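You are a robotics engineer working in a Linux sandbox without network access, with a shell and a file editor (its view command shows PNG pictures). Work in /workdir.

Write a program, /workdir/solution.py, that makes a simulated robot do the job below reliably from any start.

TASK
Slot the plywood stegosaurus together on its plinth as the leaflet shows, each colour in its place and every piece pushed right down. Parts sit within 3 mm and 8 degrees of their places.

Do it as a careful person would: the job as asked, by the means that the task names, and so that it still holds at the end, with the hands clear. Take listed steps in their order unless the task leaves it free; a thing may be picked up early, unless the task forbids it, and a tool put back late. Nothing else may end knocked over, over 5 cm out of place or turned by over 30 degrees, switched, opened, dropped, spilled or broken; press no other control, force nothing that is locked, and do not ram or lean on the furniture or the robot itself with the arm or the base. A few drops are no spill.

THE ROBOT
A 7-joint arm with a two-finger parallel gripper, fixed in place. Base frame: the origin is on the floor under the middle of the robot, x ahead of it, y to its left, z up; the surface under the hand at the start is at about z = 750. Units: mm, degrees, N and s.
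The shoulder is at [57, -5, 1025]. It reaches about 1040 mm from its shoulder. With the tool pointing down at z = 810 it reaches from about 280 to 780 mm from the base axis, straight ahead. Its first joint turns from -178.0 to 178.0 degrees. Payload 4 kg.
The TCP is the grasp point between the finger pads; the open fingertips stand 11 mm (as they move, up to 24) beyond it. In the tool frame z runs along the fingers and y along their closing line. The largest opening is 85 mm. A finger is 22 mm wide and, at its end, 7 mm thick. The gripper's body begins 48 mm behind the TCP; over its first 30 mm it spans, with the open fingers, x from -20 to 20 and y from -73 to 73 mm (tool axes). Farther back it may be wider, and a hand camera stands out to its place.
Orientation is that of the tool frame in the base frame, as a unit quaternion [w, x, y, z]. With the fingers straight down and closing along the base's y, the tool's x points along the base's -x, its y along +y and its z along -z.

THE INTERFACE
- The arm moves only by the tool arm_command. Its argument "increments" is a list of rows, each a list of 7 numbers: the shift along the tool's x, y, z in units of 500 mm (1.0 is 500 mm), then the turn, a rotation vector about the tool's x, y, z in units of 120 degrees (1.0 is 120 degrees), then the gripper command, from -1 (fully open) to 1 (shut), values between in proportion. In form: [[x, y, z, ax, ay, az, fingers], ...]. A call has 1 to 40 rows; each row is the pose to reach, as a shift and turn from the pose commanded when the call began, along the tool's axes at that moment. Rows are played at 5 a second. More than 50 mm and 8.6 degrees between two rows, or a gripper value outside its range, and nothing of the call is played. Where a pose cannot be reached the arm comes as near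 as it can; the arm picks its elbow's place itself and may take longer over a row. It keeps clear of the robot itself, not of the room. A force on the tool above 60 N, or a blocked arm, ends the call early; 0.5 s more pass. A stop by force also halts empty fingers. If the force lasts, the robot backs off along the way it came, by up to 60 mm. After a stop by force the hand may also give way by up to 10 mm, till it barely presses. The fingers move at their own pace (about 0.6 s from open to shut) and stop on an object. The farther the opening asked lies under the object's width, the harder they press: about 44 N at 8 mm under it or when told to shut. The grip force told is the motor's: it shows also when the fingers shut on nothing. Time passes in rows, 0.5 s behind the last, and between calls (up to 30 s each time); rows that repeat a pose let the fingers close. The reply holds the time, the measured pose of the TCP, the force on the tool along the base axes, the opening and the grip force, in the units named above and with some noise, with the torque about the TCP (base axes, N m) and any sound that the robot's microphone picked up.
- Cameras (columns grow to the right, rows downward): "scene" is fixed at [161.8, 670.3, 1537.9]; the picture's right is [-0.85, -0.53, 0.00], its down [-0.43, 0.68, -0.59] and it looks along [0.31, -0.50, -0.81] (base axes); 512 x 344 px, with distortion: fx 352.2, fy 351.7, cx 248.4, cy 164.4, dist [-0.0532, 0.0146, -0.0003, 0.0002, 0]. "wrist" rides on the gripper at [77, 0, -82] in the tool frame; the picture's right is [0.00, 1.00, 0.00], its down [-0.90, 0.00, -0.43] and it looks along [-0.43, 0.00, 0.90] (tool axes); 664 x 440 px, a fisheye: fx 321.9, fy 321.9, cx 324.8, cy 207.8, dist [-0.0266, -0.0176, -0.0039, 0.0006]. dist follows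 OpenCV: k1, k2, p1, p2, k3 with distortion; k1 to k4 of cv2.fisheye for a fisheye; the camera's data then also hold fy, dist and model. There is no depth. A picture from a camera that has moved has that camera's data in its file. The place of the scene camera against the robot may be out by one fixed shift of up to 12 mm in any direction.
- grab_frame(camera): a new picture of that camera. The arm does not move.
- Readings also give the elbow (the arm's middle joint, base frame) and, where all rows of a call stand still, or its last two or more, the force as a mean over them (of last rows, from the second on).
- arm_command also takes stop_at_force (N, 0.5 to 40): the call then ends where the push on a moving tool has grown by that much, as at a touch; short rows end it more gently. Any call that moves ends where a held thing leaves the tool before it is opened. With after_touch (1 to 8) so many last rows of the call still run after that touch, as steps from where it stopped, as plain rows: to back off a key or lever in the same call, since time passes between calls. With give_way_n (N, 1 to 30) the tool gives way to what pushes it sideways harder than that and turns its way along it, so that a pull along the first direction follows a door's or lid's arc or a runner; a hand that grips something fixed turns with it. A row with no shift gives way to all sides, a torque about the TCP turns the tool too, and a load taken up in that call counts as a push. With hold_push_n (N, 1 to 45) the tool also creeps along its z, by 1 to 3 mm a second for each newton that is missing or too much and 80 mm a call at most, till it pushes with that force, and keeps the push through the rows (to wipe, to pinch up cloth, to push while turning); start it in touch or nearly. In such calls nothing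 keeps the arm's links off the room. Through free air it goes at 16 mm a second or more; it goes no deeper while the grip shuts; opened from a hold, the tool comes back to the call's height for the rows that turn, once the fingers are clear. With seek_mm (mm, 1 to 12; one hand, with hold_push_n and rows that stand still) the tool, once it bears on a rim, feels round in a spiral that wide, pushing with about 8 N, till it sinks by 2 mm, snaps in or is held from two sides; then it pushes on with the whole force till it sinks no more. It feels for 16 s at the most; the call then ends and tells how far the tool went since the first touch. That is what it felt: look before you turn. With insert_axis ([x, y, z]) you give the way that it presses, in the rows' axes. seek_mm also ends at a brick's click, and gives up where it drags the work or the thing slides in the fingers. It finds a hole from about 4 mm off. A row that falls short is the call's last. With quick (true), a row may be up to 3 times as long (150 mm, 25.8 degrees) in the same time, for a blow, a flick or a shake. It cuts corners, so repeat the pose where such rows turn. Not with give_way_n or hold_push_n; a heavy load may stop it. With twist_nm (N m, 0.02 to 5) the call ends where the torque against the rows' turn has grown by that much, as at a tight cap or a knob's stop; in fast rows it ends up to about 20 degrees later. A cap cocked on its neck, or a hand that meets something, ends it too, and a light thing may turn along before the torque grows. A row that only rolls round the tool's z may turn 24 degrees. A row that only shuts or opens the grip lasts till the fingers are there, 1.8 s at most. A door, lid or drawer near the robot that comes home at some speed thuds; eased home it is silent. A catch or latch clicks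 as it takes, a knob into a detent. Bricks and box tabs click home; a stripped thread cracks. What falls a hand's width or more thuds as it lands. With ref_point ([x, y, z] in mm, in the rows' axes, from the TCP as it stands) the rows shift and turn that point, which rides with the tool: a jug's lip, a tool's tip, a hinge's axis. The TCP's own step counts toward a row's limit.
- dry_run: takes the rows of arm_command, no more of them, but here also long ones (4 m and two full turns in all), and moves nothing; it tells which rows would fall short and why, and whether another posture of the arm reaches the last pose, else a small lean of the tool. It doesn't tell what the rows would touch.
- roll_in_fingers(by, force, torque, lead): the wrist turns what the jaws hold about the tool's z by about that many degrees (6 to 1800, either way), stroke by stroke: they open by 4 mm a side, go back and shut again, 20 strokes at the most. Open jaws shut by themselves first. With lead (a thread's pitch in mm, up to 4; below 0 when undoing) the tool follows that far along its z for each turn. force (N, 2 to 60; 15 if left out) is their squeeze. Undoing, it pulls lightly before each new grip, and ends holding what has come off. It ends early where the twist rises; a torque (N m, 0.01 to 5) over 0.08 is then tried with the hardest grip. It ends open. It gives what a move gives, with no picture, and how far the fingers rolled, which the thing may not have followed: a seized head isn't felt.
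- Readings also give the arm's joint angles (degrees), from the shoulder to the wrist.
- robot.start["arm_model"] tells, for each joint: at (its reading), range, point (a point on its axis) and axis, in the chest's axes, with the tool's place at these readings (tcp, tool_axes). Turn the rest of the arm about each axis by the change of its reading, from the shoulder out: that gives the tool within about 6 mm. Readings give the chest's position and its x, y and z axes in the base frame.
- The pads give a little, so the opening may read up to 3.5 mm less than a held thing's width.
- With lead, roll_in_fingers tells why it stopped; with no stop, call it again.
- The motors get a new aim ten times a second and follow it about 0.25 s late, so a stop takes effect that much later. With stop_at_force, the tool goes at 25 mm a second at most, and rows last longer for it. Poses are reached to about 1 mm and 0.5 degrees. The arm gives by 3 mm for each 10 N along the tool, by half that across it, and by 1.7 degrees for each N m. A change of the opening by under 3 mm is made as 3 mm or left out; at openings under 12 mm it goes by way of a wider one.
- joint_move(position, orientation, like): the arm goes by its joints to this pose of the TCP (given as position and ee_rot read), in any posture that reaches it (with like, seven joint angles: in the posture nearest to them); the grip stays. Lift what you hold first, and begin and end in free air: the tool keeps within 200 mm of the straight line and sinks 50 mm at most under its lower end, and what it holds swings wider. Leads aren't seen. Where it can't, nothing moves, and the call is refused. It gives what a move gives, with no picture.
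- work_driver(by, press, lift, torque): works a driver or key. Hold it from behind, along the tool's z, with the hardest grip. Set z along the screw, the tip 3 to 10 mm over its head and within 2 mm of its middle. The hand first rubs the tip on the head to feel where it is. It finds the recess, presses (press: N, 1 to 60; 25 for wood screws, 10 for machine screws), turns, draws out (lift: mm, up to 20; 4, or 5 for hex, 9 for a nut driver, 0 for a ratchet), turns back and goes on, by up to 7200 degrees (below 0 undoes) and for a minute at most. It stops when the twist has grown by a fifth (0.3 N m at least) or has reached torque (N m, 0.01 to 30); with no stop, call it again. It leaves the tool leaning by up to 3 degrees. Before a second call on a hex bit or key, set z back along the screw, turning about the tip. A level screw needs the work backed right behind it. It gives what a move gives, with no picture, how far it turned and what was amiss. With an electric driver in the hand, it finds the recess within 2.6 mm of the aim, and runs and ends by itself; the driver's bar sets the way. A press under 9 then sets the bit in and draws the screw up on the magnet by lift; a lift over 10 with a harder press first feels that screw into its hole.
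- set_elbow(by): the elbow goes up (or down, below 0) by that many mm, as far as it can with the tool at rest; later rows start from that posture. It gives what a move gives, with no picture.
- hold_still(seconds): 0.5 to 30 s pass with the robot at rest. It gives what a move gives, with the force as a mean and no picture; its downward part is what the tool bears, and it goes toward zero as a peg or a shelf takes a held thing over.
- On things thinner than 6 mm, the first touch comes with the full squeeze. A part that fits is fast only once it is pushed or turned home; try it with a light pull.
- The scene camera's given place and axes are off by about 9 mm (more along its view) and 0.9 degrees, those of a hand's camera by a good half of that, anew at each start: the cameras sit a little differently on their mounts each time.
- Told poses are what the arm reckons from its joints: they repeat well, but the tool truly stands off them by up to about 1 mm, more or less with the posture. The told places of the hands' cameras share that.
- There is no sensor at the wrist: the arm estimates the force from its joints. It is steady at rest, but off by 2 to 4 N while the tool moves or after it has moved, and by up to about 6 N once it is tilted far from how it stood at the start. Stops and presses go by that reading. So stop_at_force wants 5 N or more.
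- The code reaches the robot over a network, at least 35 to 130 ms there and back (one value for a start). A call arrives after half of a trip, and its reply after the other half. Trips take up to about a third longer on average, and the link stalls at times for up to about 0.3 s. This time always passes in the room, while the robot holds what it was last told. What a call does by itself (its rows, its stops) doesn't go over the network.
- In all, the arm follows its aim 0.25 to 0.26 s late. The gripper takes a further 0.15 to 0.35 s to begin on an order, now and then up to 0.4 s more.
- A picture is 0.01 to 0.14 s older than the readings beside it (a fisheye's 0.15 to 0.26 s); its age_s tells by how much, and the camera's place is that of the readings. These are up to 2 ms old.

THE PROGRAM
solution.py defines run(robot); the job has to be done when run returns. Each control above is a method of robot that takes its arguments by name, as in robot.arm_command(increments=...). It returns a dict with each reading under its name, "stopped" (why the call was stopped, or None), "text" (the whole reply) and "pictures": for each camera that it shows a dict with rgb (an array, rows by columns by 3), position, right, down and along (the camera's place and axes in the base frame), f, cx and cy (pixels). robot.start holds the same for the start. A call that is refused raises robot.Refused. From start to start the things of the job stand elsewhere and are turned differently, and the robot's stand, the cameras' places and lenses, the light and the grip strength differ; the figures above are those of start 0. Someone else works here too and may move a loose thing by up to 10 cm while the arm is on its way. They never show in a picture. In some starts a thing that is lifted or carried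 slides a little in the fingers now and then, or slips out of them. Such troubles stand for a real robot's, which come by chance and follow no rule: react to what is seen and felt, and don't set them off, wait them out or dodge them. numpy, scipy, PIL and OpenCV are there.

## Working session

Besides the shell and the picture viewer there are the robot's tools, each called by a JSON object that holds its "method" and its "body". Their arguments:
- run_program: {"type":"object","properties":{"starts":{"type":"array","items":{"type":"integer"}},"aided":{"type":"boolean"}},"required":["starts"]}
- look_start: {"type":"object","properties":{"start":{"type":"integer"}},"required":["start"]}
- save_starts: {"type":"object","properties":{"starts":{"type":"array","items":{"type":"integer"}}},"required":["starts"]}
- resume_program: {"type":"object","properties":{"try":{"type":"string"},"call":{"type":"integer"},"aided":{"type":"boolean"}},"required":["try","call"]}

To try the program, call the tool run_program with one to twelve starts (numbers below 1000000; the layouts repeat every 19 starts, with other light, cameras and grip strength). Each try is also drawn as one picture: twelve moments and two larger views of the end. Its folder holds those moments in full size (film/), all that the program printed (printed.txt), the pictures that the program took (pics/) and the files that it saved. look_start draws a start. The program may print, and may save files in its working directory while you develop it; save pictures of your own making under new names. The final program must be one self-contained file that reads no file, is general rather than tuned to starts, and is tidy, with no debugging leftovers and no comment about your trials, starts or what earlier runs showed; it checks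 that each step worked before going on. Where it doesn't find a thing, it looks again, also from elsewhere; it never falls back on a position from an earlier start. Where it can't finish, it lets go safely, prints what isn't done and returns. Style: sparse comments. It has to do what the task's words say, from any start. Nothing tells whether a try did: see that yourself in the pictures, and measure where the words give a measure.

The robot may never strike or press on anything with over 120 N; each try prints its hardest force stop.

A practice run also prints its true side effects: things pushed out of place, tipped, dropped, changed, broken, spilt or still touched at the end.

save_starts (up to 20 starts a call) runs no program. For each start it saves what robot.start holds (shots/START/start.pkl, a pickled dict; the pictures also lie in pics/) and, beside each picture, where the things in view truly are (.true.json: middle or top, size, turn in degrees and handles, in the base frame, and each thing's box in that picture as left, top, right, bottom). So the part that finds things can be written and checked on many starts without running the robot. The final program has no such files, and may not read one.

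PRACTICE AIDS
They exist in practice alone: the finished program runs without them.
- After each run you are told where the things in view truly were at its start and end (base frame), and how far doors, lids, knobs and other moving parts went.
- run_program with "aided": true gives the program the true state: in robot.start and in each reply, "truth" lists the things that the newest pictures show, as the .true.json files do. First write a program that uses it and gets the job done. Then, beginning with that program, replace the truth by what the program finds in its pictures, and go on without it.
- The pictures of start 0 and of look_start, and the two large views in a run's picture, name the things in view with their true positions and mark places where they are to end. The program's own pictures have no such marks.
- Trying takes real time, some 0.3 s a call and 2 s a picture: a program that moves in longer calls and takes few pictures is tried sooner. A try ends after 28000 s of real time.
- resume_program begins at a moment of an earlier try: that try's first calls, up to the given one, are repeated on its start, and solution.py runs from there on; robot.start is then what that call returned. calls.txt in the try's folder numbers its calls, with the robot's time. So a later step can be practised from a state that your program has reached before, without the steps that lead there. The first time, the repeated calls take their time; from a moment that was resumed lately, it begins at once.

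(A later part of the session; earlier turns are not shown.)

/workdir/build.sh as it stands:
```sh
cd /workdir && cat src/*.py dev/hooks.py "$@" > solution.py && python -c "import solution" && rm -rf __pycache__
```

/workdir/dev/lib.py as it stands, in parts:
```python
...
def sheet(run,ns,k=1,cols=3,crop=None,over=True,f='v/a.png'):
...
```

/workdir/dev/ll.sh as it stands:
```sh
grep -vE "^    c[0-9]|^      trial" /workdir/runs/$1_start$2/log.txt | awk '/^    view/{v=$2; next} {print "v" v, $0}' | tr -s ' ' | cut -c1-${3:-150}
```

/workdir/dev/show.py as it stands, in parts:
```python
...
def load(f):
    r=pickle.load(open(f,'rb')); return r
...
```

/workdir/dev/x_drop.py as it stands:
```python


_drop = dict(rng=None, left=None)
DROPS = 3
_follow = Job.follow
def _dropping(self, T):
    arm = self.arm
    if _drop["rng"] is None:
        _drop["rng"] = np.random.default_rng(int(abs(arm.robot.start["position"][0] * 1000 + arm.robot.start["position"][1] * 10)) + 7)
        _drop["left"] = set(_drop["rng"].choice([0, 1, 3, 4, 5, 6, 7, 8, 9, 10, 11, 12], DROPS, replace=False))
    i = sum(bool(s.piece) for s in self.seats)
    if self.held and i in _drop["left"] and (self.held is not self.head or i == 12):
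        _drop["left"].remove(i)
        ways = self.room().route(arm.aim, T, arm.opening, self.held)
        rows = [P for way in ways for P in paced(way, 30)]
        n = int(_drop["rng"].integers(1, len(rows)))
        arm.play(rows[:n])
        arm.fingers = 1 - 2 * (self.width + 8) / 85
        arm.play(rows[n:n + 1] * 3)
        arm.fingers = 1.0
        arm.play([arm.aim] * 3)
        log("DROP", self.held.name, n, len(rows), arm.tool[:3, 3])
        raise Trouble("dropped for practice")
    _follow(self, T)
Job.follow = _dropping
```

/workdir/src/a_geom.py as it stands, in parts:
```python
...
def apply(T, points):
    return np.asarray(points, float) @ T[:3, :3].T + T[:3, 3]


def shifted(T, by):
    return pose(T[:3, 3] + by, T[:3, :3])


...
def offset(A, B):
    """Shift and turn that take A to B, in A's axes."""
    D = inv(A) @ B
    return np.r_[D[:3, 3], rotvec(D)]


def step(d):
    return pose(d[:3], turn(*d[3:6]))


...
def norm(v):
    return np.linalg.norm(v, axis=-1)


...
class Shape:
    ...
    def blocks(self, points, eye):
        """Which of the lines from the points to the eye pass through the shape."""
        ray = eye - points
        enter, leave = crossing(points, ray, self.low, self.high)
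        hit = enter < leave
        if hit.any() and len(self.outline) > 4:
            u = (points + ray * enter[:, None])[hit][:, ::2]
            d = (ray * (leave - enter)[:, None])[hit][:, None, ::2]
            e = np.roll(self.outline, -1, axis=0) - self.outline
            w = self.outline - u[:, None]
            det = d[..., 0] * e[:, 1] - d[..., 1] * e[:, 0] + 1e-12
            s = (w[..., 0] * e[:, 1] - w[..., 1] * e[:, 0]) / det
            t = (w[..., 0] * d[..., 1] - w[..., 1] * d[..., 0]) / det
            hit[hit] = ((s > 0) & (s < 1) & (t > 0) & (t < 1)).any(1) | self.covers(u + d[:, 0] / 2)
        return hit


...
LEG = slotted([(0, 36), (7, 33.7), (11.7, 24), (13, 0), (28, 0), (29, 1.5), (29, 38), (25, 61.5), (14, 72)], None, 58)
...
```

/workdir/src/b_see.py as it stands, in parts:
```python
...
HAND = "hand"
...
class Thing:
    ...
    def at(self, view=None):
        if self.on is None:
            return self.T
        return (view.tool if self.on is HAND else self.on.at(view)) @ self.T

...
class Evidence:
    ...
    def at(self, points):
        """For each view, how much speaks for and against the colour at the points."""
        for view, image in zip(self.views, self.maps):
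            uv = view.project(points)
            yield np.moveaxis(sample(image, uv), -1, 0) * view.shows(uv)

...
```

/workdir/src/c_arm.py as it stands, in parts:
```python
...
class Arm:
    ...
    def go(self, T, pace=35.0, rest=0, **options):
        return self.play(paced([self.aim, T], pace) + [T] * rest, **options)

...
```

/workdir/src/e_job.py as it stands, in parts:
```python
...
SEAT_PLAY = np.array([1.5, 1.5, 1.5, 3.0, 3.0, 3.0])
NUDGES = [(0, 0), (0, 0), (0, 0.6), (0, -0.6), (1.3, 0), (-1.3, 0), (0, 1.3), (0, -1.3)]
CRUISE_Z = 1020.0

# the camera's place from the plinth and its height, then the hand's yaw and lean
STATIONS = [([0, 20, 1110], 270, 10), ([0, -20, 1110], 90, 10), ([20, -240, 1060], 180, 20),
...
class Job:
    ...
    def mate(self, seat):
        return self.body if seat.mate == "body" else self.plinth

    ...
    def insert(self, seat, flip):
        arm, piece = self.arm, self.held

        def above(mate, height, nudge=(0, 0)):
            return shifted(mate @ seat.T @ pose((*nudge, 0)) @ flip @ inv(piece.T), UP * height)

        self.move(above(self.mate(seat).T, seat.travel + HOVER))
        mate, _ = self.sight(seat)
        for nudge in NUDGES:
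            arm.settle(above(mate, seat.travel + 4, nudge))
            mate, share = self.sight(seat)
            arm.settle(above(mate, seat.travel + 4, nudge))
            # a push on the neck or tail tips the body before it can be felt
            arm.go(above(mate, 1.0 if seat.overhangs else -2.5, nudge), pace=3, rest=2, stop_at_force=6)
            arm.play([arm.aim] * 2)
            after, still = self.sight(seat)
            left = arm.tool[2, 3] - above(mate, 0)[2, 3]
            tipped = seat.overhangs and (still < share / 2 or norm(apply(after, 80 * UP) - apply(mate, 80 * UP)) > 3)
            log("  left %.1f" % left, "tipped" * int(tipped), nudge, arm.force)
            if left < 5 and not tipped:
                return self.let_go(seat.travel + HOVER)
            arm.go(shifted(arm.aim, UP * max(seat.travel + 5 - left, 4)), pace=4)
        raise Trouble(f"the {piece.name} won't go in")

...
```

```bash
cd /workdir; sh dev/ll.sh 012 4 | grep -v "sight\|grip" | cut -c1-130| head -75; sh dev/ll.sh 012 1 | grep -v "grip \|pick" | tail -32 | cut -c1-130
```

```text
v6 survey [ 0.05 0.02 -0.19 -0.17 0.3 -0.58] missing []
v9 inspect head (array([726.8 , 194.02, 757.04]), array([-0., -1., -0.]))
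v9 REGRASP head 2.9 width 53.0 to [393.79 231.53] [ 0. -1. 0.] lean [-0. 0.]
v10 pick head [0. 0. 0. 0. 0. 0.] agree 0.00
v10 TROUBLE head the head is not where it was
v14 hunt head 200 (array([727.12, 193.8 , 756.75]), array([-0., -1., -0.]))
v17 inspect head (array([726.83, 194.09, 757.19]), array([-0., -1., 0.]))
v17 SEAT front legs cost 0.0 lean 0
v18 pick back legs [ 0.68 -0.4 -0.01 0.06 0.04 0.06] agree 0.93
v22 left 1.6 (0, 0) [-1.8 0.7 2. ]
v23 sits front legs 0.97 [ 0.17 0.15 1.74 -0.78 -0.03 0.01]
v23 SEAT back legs cost 0.0 lean 0
v24 pick front legs [ 0.23 -0.44 0. 0.02 0.02 0.15] agree 0.90
v28 left 0.2 (0, 0) [-1.7 -2.7 7.3]
v29 sits back legs 0.97 [-0.57 0.29 0.43 -0.95 -0.23 -0.1 ]
v29 SEAT body cost 0.0 lean 0
v30 pick body [ 0.34 -0.54 -0.02 -0.03 -0.04 -0.07] agree 0.95
v34 left 1.2 (0, 0) [-0.5 -2. 6.1]
v35 sits body 0.96 [ 0.27 -0.28 -0.11 0.29 0.11 0.1 ]
v35 SEAT yellow rib cost 0.6 lean 0
v36 pick yellow rib [-0.31 0.53 -0. -0.02 -0.03 -0.91] agree 0.94
v40 left -0.8 (0, 0) [-1.8 -2.1 6.1]
v41 sits yellow rib 0.95 [-0.18 -0.22 0.03 -0.13 -0.33 0.02]
v41 SEAT orange rib cost 0.0 lean 0
v42 pick orange rib [-0.41 0.56 0.05 0.11 -0.02 -0.18] agree 0.89
v46 left 0.3 (0, 0) [ 0.8 -0.9 0.9]
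v47 sits orange rib 0.91 [ 0.13 0.39 0.57 0.02 -0.22 0.42]
v47 SEAT red rib cost 0.0 lean 0
v48 pick red rib [-0.16 0.49 0.04 -0.03 -0. 0.02] agree 0.93
v52 left -0.0 (0, 0) [ 0.3 -1.6 4.4]
v53 sits red rib 0.96 [-0.02 0.28 0.37 -0.2 -0.07 -0.22]
v53 SEAT purple rib cost 0.6 lean 0
v54 pick purple rib [-0.42 0.54 -0.03 0.06 0.01 -0.8 ] agree 0.89
v58 left -0.7 (0, 0) [-1.2 -2.6 5.7]
v59 sits purple rib 0.96 [-0.13 -0.08 -0.12 -0.07 -0.19 -0.3 ]
v59 SEAT front pink plate cost 2.0 lean 20
v60 pick back pink plate [-0.47 0.47 0. -0. -0.06 0.43] agree 0.95
v64 left -0.4 (0, 0) [0.3 0.2 5.8]
v65 sits front pink plate 0.96 [-0.11 0.15 0. 0.1 -0.01 0.57]
v65 SEAT front blue plate cost 1.0 lean 10
v66 pick front blue plate [ 0.53 -0.17 0.02 0.03 0.01 1.2 ] agree 0.83
v70 left 0.6 (0, 0) [-0.5 -0.1 5.1]
v71 sits front blue plate 0.97 [-0.2 -0.07 0.64 -0.1 -0.11 0.63]
v71 SEAT back blue plate cost 0.0 lean 0
v72 pick back blue plate [-0.39 0.31 0.02 0. 0.02 0.25] agree 0.94
v76 left 0.1 (0, 0) [ 0.5 -2.5 4. ]
v77 sits back blue plate 0.92 [ 0.08 0.36 0.65 -0.48 0.28 0.22]
v77 SEAT back pink plate cost 1.2 lean 10
v78 pick front pink plate [ 0.17 -0.08 0.02 0.01 0. -0.39] agree 0.88
v82 left 0.4 (0, 0) [-0.7 -1.9 5.6]
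v83 sits back pink plate 0.93 [-0.06 -0.19 0.12 -0.01 -0.06 0.6 ]
v83 SEAT tail cost 1.0 lean 10
v84 pick tail [ 0.21 0.61 0.03 -0.08 -0.02 0.35] agree 0.90
v88 left 0.7 (0, 0) [ 1.3 -1.2 1.8]
v89 sits tail 0.97 [ 0.41 0.26 0.48 -0.13 0.21 -0.09]
v89 REGRASP head 2.6 width 53.6 to [393.79 231.53] [ 0. -1. 0.] lean [-0. -0.06]
v90 pick head [0. 0. 0. 0. 0. 0.] agree 0.00
v90 TROUBLE head the head is not where it was
v94 hunt head 200 (array([727.16, 194.02, 756.82]), array([-0., -1., -0.]))
v97 inspect head (array([726.9 , 194.12, 756.98]), array([-0., -1., -0.]))
v97 REGRASP head 2.7 width 53.6 to [393.79 231.53] [ 0. -1. 0.] lean [-0. 0.02]
v98 pick head [0. 0. 0. 0. 0. 0.] agree 0.00
v98 TROUBLE head the head is not where it was
v102 hunt head 200 (array([727.08, 194.16, 756.92]), array([-0., -1., 0.]))
v105 inspect head (array([726.91, 193.93, 757.15]), array([-0., -1., -0.]))
v105 REGRASP head 2.6 width 53.6 to [393.79 231.53] [ 0. -1. 0.] lean [0. 0.04]
v106 pick head [0. 0. 0. 0. 0. 0.] agree 0.00
v106 TROUBLE head the head is not where it was
v110 hunt head 200 (array([727.04, 194.06, 756.9 ]), array([-0., -1., -0.]))
v113 inspect head (array([726.94, 193.95, 757.13]), array([ 0., -1., -0.]))
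v113 REGRASP head 2.6 width 53.6 to [393.79 231.53] [ 0. -1. 0.] lean [0. 0.05]
v114 pick head [0. 0. 0. 0. 0. 0.] agree 0.00
v114 TROUBLE head the head is not where it was
v118 hunt head 200 (array([727.17, 194.14, 756.8 ]), array([-0., -1., -0.]))
v121 inspect head (array([726.83, 193.91, 757.2 ]), array([-0., -1., -0.]))
v100 sight slid 4.0 mate [ 0.55 -1.4 0.9 0.75 -0.01 0.85] 0.55
v100 left -0.6 (0, 0) [ 1.3 -2. 4.1]
v101 sits back pink plate 0.92 [ 0.46 -0.19 -0.23 0.1 -0.07 0.56]
v101 SEAT tail cost 1.0 lean 10
v104 sight slid 0.0 mate [ 0.35 -0.5 -0.14 0.54 0.05 0.72] 0.92
v105 sight slid -0.5 mate [ 0.45 -0.51 -0.12 0.49 0.03 0.67] 0.92
v106 sight slid 0.0 mate [ 1.23 -0.71 3.9 0.45 -5.45 0.84] 0.91
v106 left 1.3 tipped (0, 0) [ 0.2 -2.9 3. ]
v107 sight slid 0.5 mate [ 0.59 -0.82 -0.31 0.51 0.05 0.7 ] 0.89
v108 sight slid 0.0 mate [ 1.43 -0.87 0.03 0.54 0. 0.88] 0.89
v108 left 1.0 (0, 0) [ 0.6 -0.7 0.6]
v109 sits tail 0.82 [ 0.52 -0.16 0.3 0.42 0.31 0.09]
v109 SEAT head cost 0.9 lean 0
v112 sight slid 2.0 mate [-0.03 0.17 0.12 0.18 0.21 0.66] 0.85
v113 sight slid 1.5 mate [-0.04 0.04 0.52 0.21 0.26 0.74] 0.68
v114 sight slid 2.5 mate [-0.63 0.08 0.6 0.11 0.18 0.88] 0.72
v114 left -0.0 (0, 0) [2.3 1.1 1. ]
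v115 sits head 0.79 [-0.17 0.04 1.12 0.7 0.38 -0.09]
v118 sits front legs 0.81 [-0.36 0.21 0.02 -0.39 -0.54 0.06]
v118 sits back legs 0.86 [-0.74 -0.19 0.1 0.14 -0.77 -0.28]
v118 sits body 0.86 [ 0.15 -0.56 -0.13 0.4 0.37 0.48]
v118 sits yellow rib 0.93 [ 0.28 0.08 -0.06 -0.24 0.2 0.72]
v118 sits orange rib 0.89 [ 0.25 -0.38 0.15 -0.27 0.27 0.44]
v118 sits red rib 0.95 [-0.05 1.24 0.22 0.31 0.06 -1.62]
v118 sits purple rib 0.93 [ 0.01 -0.08 0.02 0.1 0.14 -0.6 ]
v118 sits front pink plate 0.94 [-0.32 0.18 -0.15 -0.28 -0.31 -0.36]
v118 sits front blue plate 0.95 [ 0.24 0.16 0.11 -0.35 0.09 0.22]
v118 sits back blue plate 0.96 [-0.31 -0.18 0.36 -0.38 -0.15 0.07]
v118 sits back pink plate 0.94 [ 0.28 -0.14 -0.01 -0.09 -0.09 1.08]
v118 sits tail 0.00 [0. 0. 0. 0. 0. 0.]
v118 sits tail 0.86 [ 0.14 0.28 0.31 0.23 0.3 -1.48]
v118 sits head 0.70 [ 0.7 -0.42 0.48 0.61 1.06 0.71]
```

```bash
cd /workdir; cat > dev/t_end.py <<'EOF'
from dev.lib import *
import sys
def truth_seq(run):
    n=1; out=[]
    while True:
        try: r=load(f'/workdir/runs/{run}/view{n}.pkl')
        except FileNotFoundError: break
        out.append(r['truth']); n+=1
    return out
if __name__=='__main__':
    t=truth_seq(sys.argv[1]); print(t[0] if not isinstance(t[0],list) else t[0][0])
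EOF
python -m dev.t_end 012_start1 | cut -c1-600; for s in 1 4; do sh dev/ll.sh 012 $s | grep "SEAT\|sight" | awk '/SEAT/{printf "\n%s %s: ", $3,$4; k=0; next} {k++; if(k>1){sub(/.*mate/,""); printf "%s", $0}}'; echo; done; python -c "
from dev.lib import *
sheet('012_start4',[7,8,9,10],k=1,cols=2)
"
```

```text
{'name': 'leg piece', 'centre': [580.0, 385.0, 795.0], 'size': [58.0, 6.0, 72.0], 'yaw': 0.0, 'tilt': 0, 'foot_top_z': [759.0, 831.0]}

front legs:  [ 0.42 0.03 -0.25 0.02 0.73 0.18] 0.98 [ 0.11 0.02 -0.07 0.2 0.53 0.18] 0.96
back legs:  [-0.02 0. 0.84 0.07 -0.04 0.02] 0.85 [-0.13 -0.11 0.61 -0.03 0.12 0.13] 0.84 [-0.18 -0.29 1.1 0.14 -0.04 0.03] 0.85 [-0.14 -0.54 0.66 0.05 0.07 0.21] 0.88 [ 0.11 -0.41 0.9 0.11 0.14 0.23] 0.89 [-0.4 -0.47 0.91 0.14 -0.05 0.12] 0.86 [-0.15 -0.27 0.99 0.04 0. 0.09] 0.80 [-0.22 -0.53 1. 0.14 -0.06 0.1 ] 0.76
body cost:  [ 0.14 0.01 -0.12 0.57 0.33 0.23] 0.93 [-0.71 0.1 0.64 0.68 0.83 0.22] 0.75
yellow rib:  [ 0.29 -1.53 0.4 0.25 0.06 0.22] 0.97 [-0.7 -0.9 1.59 0.29 2.19 -0.27] 0.97
orange rib:  [-0.04 -1.53 0.35 0.33 0.16 0. ] 0.96 [ 0.2 -1.51 0.39 0.32 0.1 0.15] 0.96
red rib:  [ 0.04 -1.4 0.39 0.52 0.06 0.13] 0.96 [ 0.19 -1.28 0.42 0.55 0.03 0.23] 0.93
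purple rib:  [ 0.21 -1.79 0.47 0.35 0.03 0.21] 0.93 [ 0.63 -1.41 0.61 0.3 -0.45 0.79] 0.88
front pink:  [-0.37 -1.12 -0.12 0.56 0.01 0.66] 0.93 [ 0.2 -1.01 -0.11 0.14 0.2 0.31] 0.90 [ 0.21 -0.98 -0.06 0.42 0.02 0.41] 0.94 [-1.2 -1.19 -0.25 0.27 0.21 0.35] 0.89 [ 0.02 -0.88 -0.13 0.5 0.01 0.42] 0.88 [-1.43 -0.92 -0.09 0.52 -0.06 0.36] 0.90 [-0.52 -0.8 -0.09 0.51 -0.06 0.46] 0.91 [-1.42 -0.97 -0.23 0.25 0.13 0.36] 0.92 [-0.36 -1.22 -0.02 0.39 -0.04 0.42] 0.92 [-1.51 -0.76 -0.11 0.46 -0.03 0.45] 0.89
front blue:  [ 0.46 -1.34 -0.15 0.29 -0.15 0.63] 0.84 [ 0.15 -1.23 -0.49 0.41 -0.14 0.64] 0.79
back blue:  [ 0.46 -1.27 -0.16 0.37 0.03 0.64] 0.54 [-0.39 -1.33 -0.07 0.55 0.25 0.73] 0.60
back pink:  [ 0.18 -1.2 0.37 0.59 0.16 0.92] 0.34 [ 0.55 -1.4 0.9 0.75 -0.01 0.85] 0.55
tail cost:  [ 0.45 -0.51 -0.12 0.49 0.03 0.67] 0.92 [ 1.23 -0.71 3.9 0.45 -5.45 0.84] 0.91 [ 0.59 -0.82 -0.31 0.51 0.05 0.7 ] 0.89 [ 1.43 -0.87 0.03 0.54 0. 0.88] 0.89
head cost:  [-0.04 0.04 0.52 0.21 0.26 0.74] 0.68 [-0.63 0.08 0.6 0.11 0.18 0.88] 0.72

front legs:  [ 0.34 -0.3 0.05 0.02 0.88 0.34] 0.97 [ 0.64 0.09 -0.13 -0.12 0.98 0.52] 0.95
back legs:  [-0.17 -0.07 0.5 -0.08 0.02 0.24] 0.91 [-0.11 -0.1 0.64 -0.01 -0.08 0.25] 0.85
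body cost:  [ 1.08 -0.02 -0.62 0.08 -0.31 0.27] 0.93 [ 0.91 -0.16 -0.22 0.22 -0.03 0.24] 0.89
yellow rib:  [ 0.32 -0.21 0.12 0.19 0.02 0.36] 0.95 [-1.11 -0.07 1.63 0.21 2.42 0.24] 0.96
orange rib:  [-0.19 -0.46 -0.07 0.25 0.08 0.38] 0.96 [-0.3 -0.22 0.13 0.21 -0. 0.33] 0.95
red rib:  [-0.04 -0.25 0.27 0.34 -0. 0.32] 0.94 [ 0.03 -0.69 0.06 0.25 -0.02 0.71] 0.90
purple rib:  [ 0.01 -0.66 0.43 0.45 -0.16 0.64] 0.92 [ 0.39 -0.3 0.87 0.76 -1.03 1.19] 0.88
front pink:  [-0.02 -0.13 0.15 0.5 0.2 1.1 ] 0.91 [ 0.29 -0.46 -0.19 0.5 0.24 0.91] 0.89
front blue:  [ 0.19 -0.42 -0.1 0.23 0.11 0.79] 0.90 [ 0.42 -0.68 0.02 0.23 -0.17 0.84] 0.85
back blue:  [ 0.2 -0.1 0.02 0.21 -0.02 0.57] 0.93 [-0.06 -0.3 0.19 0.2 0.03 0.49] 0.88
back pink:  [ 0.35 -0.59 0.04 0.37 -0.12 0.63] 0.83 [ 0.41 -0.4 0.88 0.78 -1.46 0.68] 0.79
tail cost:  [ 0.3 0.01 -0.16 0.29 -0.23 0.77] 0.90 [ 0.74 -0.07 -0.01 0.25 -0.31 0.69] 0.92
```

View /workdir/v/a.png

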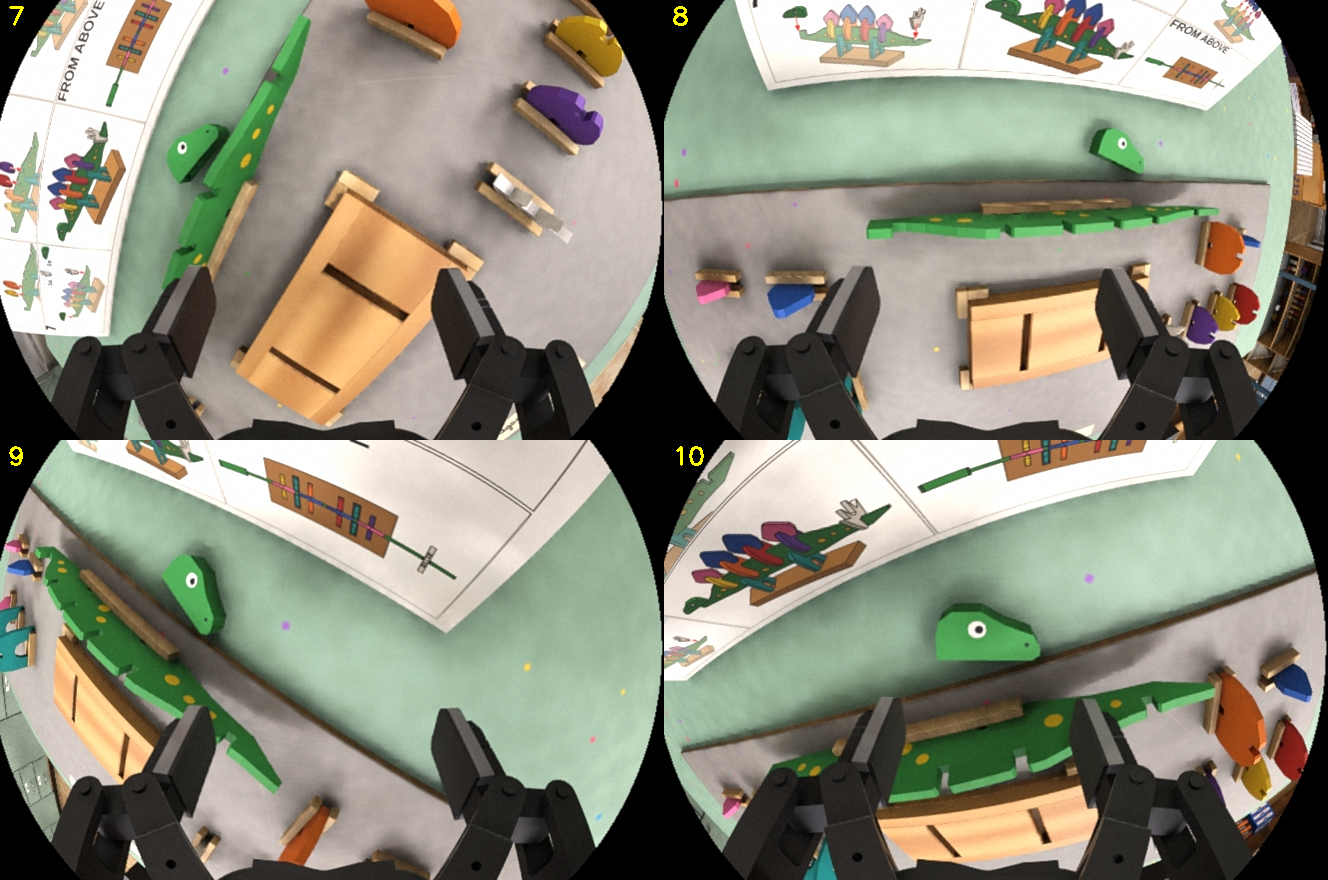

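```bash
cd /workdir; sed -i 's/if hit.any() and len(self.outline) > 4:/if hit.any() and len(self.outline) != 4:/' src/a_geom.py; sh dev/ll.sh 012 1 | awk '/SEAT back legs/,/sits back legs/; /SEAT front pink/,/sits front pink/' | cut -c1-110; sh dev/ll.sh 012 1 | grep "grip \|survey\|REGR\|put down\|inspect"
```

```text
v27 SEAT back legs cost 0.0 lean 0
v28 pick front legs [ 0.07 0.12 0.02 0.18 0.03 -0.12] agree 0.96
v29 grip [ 0.07 -0.53 0. 0.1 -0.03 -0.01]
v30 sight slid 0.0 mate [-0.14 0.06 0.48 -0.05 0.03 0.13] 0.86
v31 sight slid 0.0 mate [-0.02 0. 0.84 0.07 -0.04 0.02] 0.85
v32 sight slid -0.5 mate [-0.13 -0.11 0.61 -0.03 0.12 0.13] 0.84
v32 left 9.5 (0, 0) [ 1.6 3.5 -1.1]
v33 sight slid 0.0 mate [-0.18 -0.29 1.1 0.14 -0.04 0.03] 0.85
v34 sight slid 0.0 mate [-0.14 -0.54 0.66 0.05 0.07 0.21] 0.88
v34 left 9.9 (0, 0) [-0.4 0.7 -1. ]
v35 sight slid 0.0 mate [ 0.11 -0.41 0.9 0.11 0.14 0.23] 0.89
v36 sight slid 0.5 mate [-0.4 -0.47 0.91 0.14 -0.05 0.12] 0.86
v36 left 10.8 (0, 0.6) [3.5 2.6 0.3]
v37 sight slid 0.0 mate [-0.15 -0.27 0.99 0.04 0. 0.09] 0.80
v38 sight slid 0.0 mate [-0.22 -0.53 1. 0.14 -0.06 0.1 ] 0.76
v38 left -0.7 (0, -0.6) [ 0.1 -1.1 5.3]
v39 sits back legs 0.97 [-0.59 -0.12 1.04 0.46 -0.19 0.15]
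v69 SEAT front pink plate cost 3.0 lean 30
v70 pick front pink plate [ 0.26 0.9 0. -0.03 0. 2.05] agree 0.92
v71 grip [-0.13 0.22 0. -0.07 -0.02 -0.03]
v72 sight slid 3.5 mate [ 0.33 -0.81 0.04 0.54 -0.02 0.6 ] 0.90
v73 sight slid 1.0 mate [-0.37 -1.12 -0.12 0.56 0.01 0.66] 0.93
v74 sight slid 2.5 mate [ 0.2 -1.01 -0.11 0.14 0.2 0.31] 0.90
v74 left 12.5 (0, 0) [3.3 0.7 1.9]
v75 sight slid 2.0 mate [ 0.21 -0.98 -0.06 0.42 0.02 0.41] 0.94
v76 sight slid 2.0 mate [-1.2 -1.19 -0.25 0.27 0.21 0.35] 0.89
v76 left 13.2 (0, 0) [1.9 0.9 3.7]
v77 sight slid 1.0 mate [ 0.02 -0.88 -0.13 0.5 0.01 0.42] 0.88
v78 sight slid 2.5 mate [-1.43 -0.92 -0.09 0.52 -0.06 0.36] 0.90
v78 left 12.9 (0, 0.6) [2.9 3. 4.4]
v79 sight slid 1.0 mate [-0.52 -0.8 -0.09 0.51 -0.06 0.46] 0.91
v80 sight slid 1.0 mate [-1.42 -0.97 -0.23 0.25 0.13 0.36] 0.92
v80 left 15.4 (0, -0.6) [3. 0.6 3.5]
v81 sight slid 1.5 mate [-0.36 -1.22 -0.02 0.39 -0.04 0.42] 0.92
v82 sight slid 1.5 mate [-1.51 -0.76 -0.11 0.46 -0.03 0.45] 0.89
v82 left 4.0 (1.3, 0) [1.2 0.2 3.4]
v83 sits front pink plate 0.94 [-0.13 0.1 -0.19 0.23 0.23 -0.02]
v6 survey [ 4.22 3.64 -7.71 0.45 -0.04 -0.35] missing []
v9 inspect head (array([699.22, 288.74, 772.17]), array([ 0., -0., 1.]))
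v9 REGRASP head 3.7 width 53.0 to [444.67 310.68] [0. 0. 1.] lean [15. 15.09]
v11 grip [ 0.42 -0.09 0.01 0.09 0.06 -0.03]
v11 put down [ 1.11 0.18 -2.49 -0.35 0.32 -0.24] [0.7 0.4 1.2]
v14 inspect head None
v21 inspect head (array([488.84, 394.86, 771.82]), array([-0., -0., 1.]))
v23 grip [-0.21 -0.45 -0.01 0.21 -0.01 -0.03]
v29 grip [ 0.07 -0.53 0. 0.1 -0.03 -0.01]
v41 grip [ 0.52 0.77 0.01 -0.26 0.14 -0.03]
v47 grip [ 0.28 0.3 -0. -0.14 0.02 -0.03]
v53 grip [-0.04 0.26 -0. -0.13 -0.09 -0.04]
v59 grip [ 0.11 0.5 0. -0.24 0.04 -0.06]
v65 grip [-0.21 -0.5 -0. 0.19 0. -0.03]
v71 grip [-0.13 0.22 0. -0.07 -0.02 -0.03]
v85 grip [-0.17 0.08 0. -0.02 -0.05 -0. ]
v91 grip [-0.29 -0.05 -0. 0. -0.03 0.01]
v97 grip [ 0.34 0.4 0.01 -0.1 0.05 -0.03]
v103 grip [-0. -0.61 -0. 0.2 0.04 0.05]
v111 grip [ 0.14 0.38 0.01 -0.04 -0.16 -0.04]
```

```bash
cd /workdir; cat > dev/t_hold.py <<'EOF'
from dev.lib import *
import sys
run=sys.argv[1]
for n in range(int(sys.argv[2]),int(sys.argv[3])+1):
    v=V(run,n); th=TH(v); h=[t for t in th if t.on is HAND]
    if not h: continue
    h=h[0]; m=apply(h.at(v),h.shape.middle)
    tr=min(v.r['truth'],key=lambda t:norm(np.array(t['centre'])-m))
    c=np.array(tr['centre']); 
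    print(n,tr['name'],c,tr['yaw'],tr['tilt'],'believed-true',m-c,'true-tool',c-v.tool[:3,3],'toolx',v.tool[:3,0].round(1))
EOF
python -m dev.t_hold 012_start1 71 82;  python -m dev.t_hold 012_start1 29 38; python -c "
from dev.lib import *
sheet('012_start1',[71,73,74,82],k=3,cols=4,crop=(260,150,400,400))
"
```

```text
71 back plate [680. 490. 780.] -88.0 0 believed-true [ 0.52 -0.08  0.1 ] true-tool [ -0.4   7.8 -29.1] toolx [-0.   0.9  0.5]
72 back plate [619. 254. 919.] -90.0 4 believed-true [0.32 0.44 1.41] true-tool [  0.1   7.3 -33.9] toolx [-0.   0.9  0.5]
73 back plate [620. 255. 906.] -90.0 3 believed-true [0.3  0.47 5.24] true-tool [ -0.1   7.4 -34.2] toolx [-0.   0.9  0.5]
74 back plate [620. 255. 893.] -90.0 3 believed-true [0.26 0.21 3.15] true-tool [ -0.1   7.7 -34.6] toolx [-0.   0.9  0.5]
75 back plate [620. 254. 904.] -89.0 4 believed-true [-0.12  0.06  3.79] true-tool [  0.2   7.6 -34.8] toolx [-0.   0.9  0.5]
76 back plate [620. 254. 893.] -90.0 4 believed-true [0.46 0.45 3.81] true-tool [ -0.3   7.3 -34.8] toolx [-0.   0.9  0.5]
77 back plate [619. 254. 904.] -90.0 4 believed-true [0.22 0.92 5.38] true-tool [ -0.1   6.7 -34.4] toolx [-0.   0.9  0.5]
78 back plate [619. 254. 894.] -90.0 4 believed-true [0.71 0.01 2.5 ] true-tool [ -0.5   7.7 -34. ] toolx [-0.   0.9  0.5]
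79 back plate [620. 254. 905.] -89.0 4 believed-true [0.38 0.86 5.09] true-tool [ -0.3   6.8 -34.1] toolx [-0.   0.9  0.5]
80 back plate [620. 253. 894.] -89.0 4 believed-true [0.24 0.92 5.08] true-tool [ -0.2   6.7 -34.1] toolx [-0.   0.9  0.5]
81 back plate [620. 255. 902.] -90.0 4 believed-true [-0.22  0.58  3.57] true-tool [  0.3   7.  -34.1] toolx [-0.   0.9  0.5]
82 back plate [620. 254. 884.] -90.0 4 believed-true [-0.12  0.86  3.69] true-tool [  0.2   6.8 -34.2] toolx [-0.   0.9  0.5]
29 leg piece [580. 385. 795.] 0.0 0 believed-true [-0.92 -0.01  0.08] true-tool [  0.8  -0.4 -29.9] toolx [ 1. -0. -0.]
30 leg piece [620. 155. 833.] 0.0 0 believed-true [-0.78 -0.03 -0.21] true-tool [  0.9  -0.5 -29.6] toolx [ 1. -0.  0.]
31 leg piece [620. 155. 817.] 0.0 0 believed-true [-0.78 -0.03  0.29] true-tool [  0.9  -0.5 -30.1] toolx [ 1. -0.  0.]
32 leg piece [620. 155. 811.] 0.0 0 believed-true [-0.58  0.17 -0.01] true-tool [  0.7  -0.7 -29.8] toolx [ 1. -0.  0.]
33 leg piece [620. 155. 818.] 0.0 0 believed-true [-0.58 -0.53 -0.21] true-tool [  0.7   0.  -29.6] toolx [ 1. -0.  0.]
34 leg piece [621. 155. 812.] 0.0 0 believed-true [-1.08 -0.03 -0.41] true-tool [  1.2  -0.5 -29.4] toolx [ 1. -0.  0.]
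35 leg piece [620. 154. 818.] 0.0 0 believed-true [-0.38 -0.03 -0.21] true-tool [  0.5  -0.5 -29.6] toolx [ 1. -0.  0.]
36 leg piece [621. 155. 813.] 0.0 1 believed-true [-0.92 -0.57 -0.51] true-tool [  1.1  -0.2 -29.3] toolx [1. 0. 0.]
37 leg piece [621. 156. 817.] 0.0 0 believed-true [-0.88 -0.65  0.29] true-tool [  1.    0.  -30.1] toolx [1. 0. 0.]
38 leg piece [621. 155. 801.] 0.0 0 believed-true [-0.94  0.11 -0.01] true-tool [  1.   -0.7 -29.8] toolx [1. 0. 0.]
```

View /workdir/v/a.png

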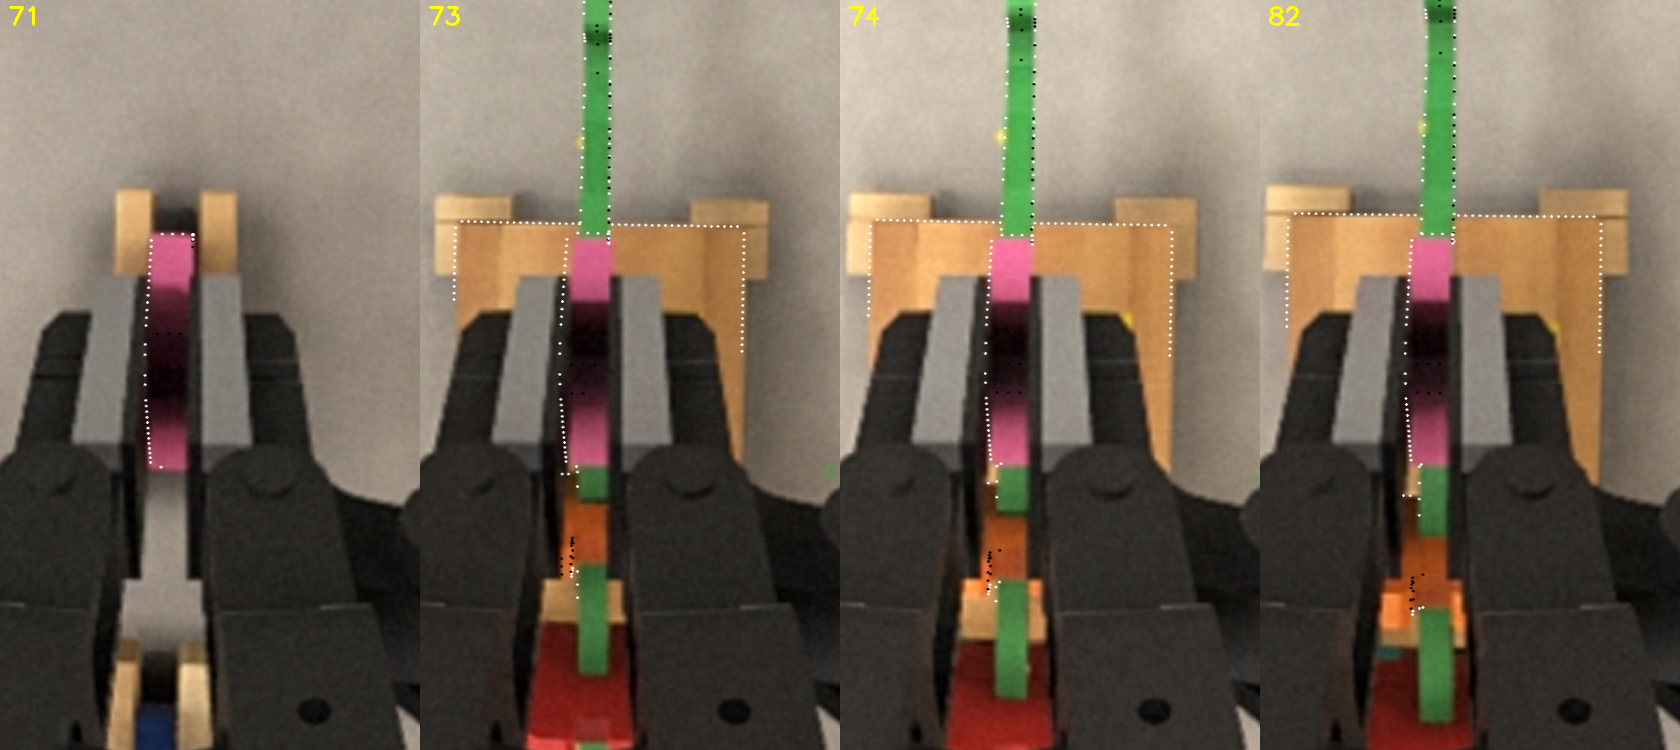

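```bash
cd /workdir; python - <<'EOF'
p='src/e_job.py'; s=open(p).read()
s=s.replace('''NUDGES = [(0, 0), (0, 0), (0, 0.6), (0, -0.6), (1.3, 0), (-1.3, 0), (0, 1.3), (0, -1.3)]
''','''''')
s=s.replace('''# the camera's place from''','''# where to aim, along and across a piece, at each go; the plinth's slots have no lead-in across
NUDGES = [(0, 0), (1.5, 0), (-1.5, 0), (3, 0), (-3, 0), (0, 1.4), (0, -1.4)]
LEG_NUDGES = [(0, 0), (0, 0.45), (0, -0.45), (0, 0.9), (0, -0.9), (1.5, 0), (-1.5, 0), (0, 0)]

# the camera's place from''')
s=s.replace("for nudge in NUDGES:","for nudge in LEG_NUDGES if seat.shape is LEG else NUDGES:")
s=s.replace('''            if left < 5 and not tipped:
''','''            if left < 0.6 * seat.catch and not tipped:
                # the joints are loose, so swing the body back in line with the plinth
                straight = mate @ step([0, 0, 0, 0, 0, offset(mate, self.mate(seat).T)[5]])
                arm.go(shifted(arm.aim, above(straight, 0)[:3, 3] - above(mate, 0, nudge)[:3, 3]), pace=1, rest=2)
''')
open(p,'w').write(s)
EOF
sh build.sh dev/x_drop.py && echo ok
```

```text
ok
```

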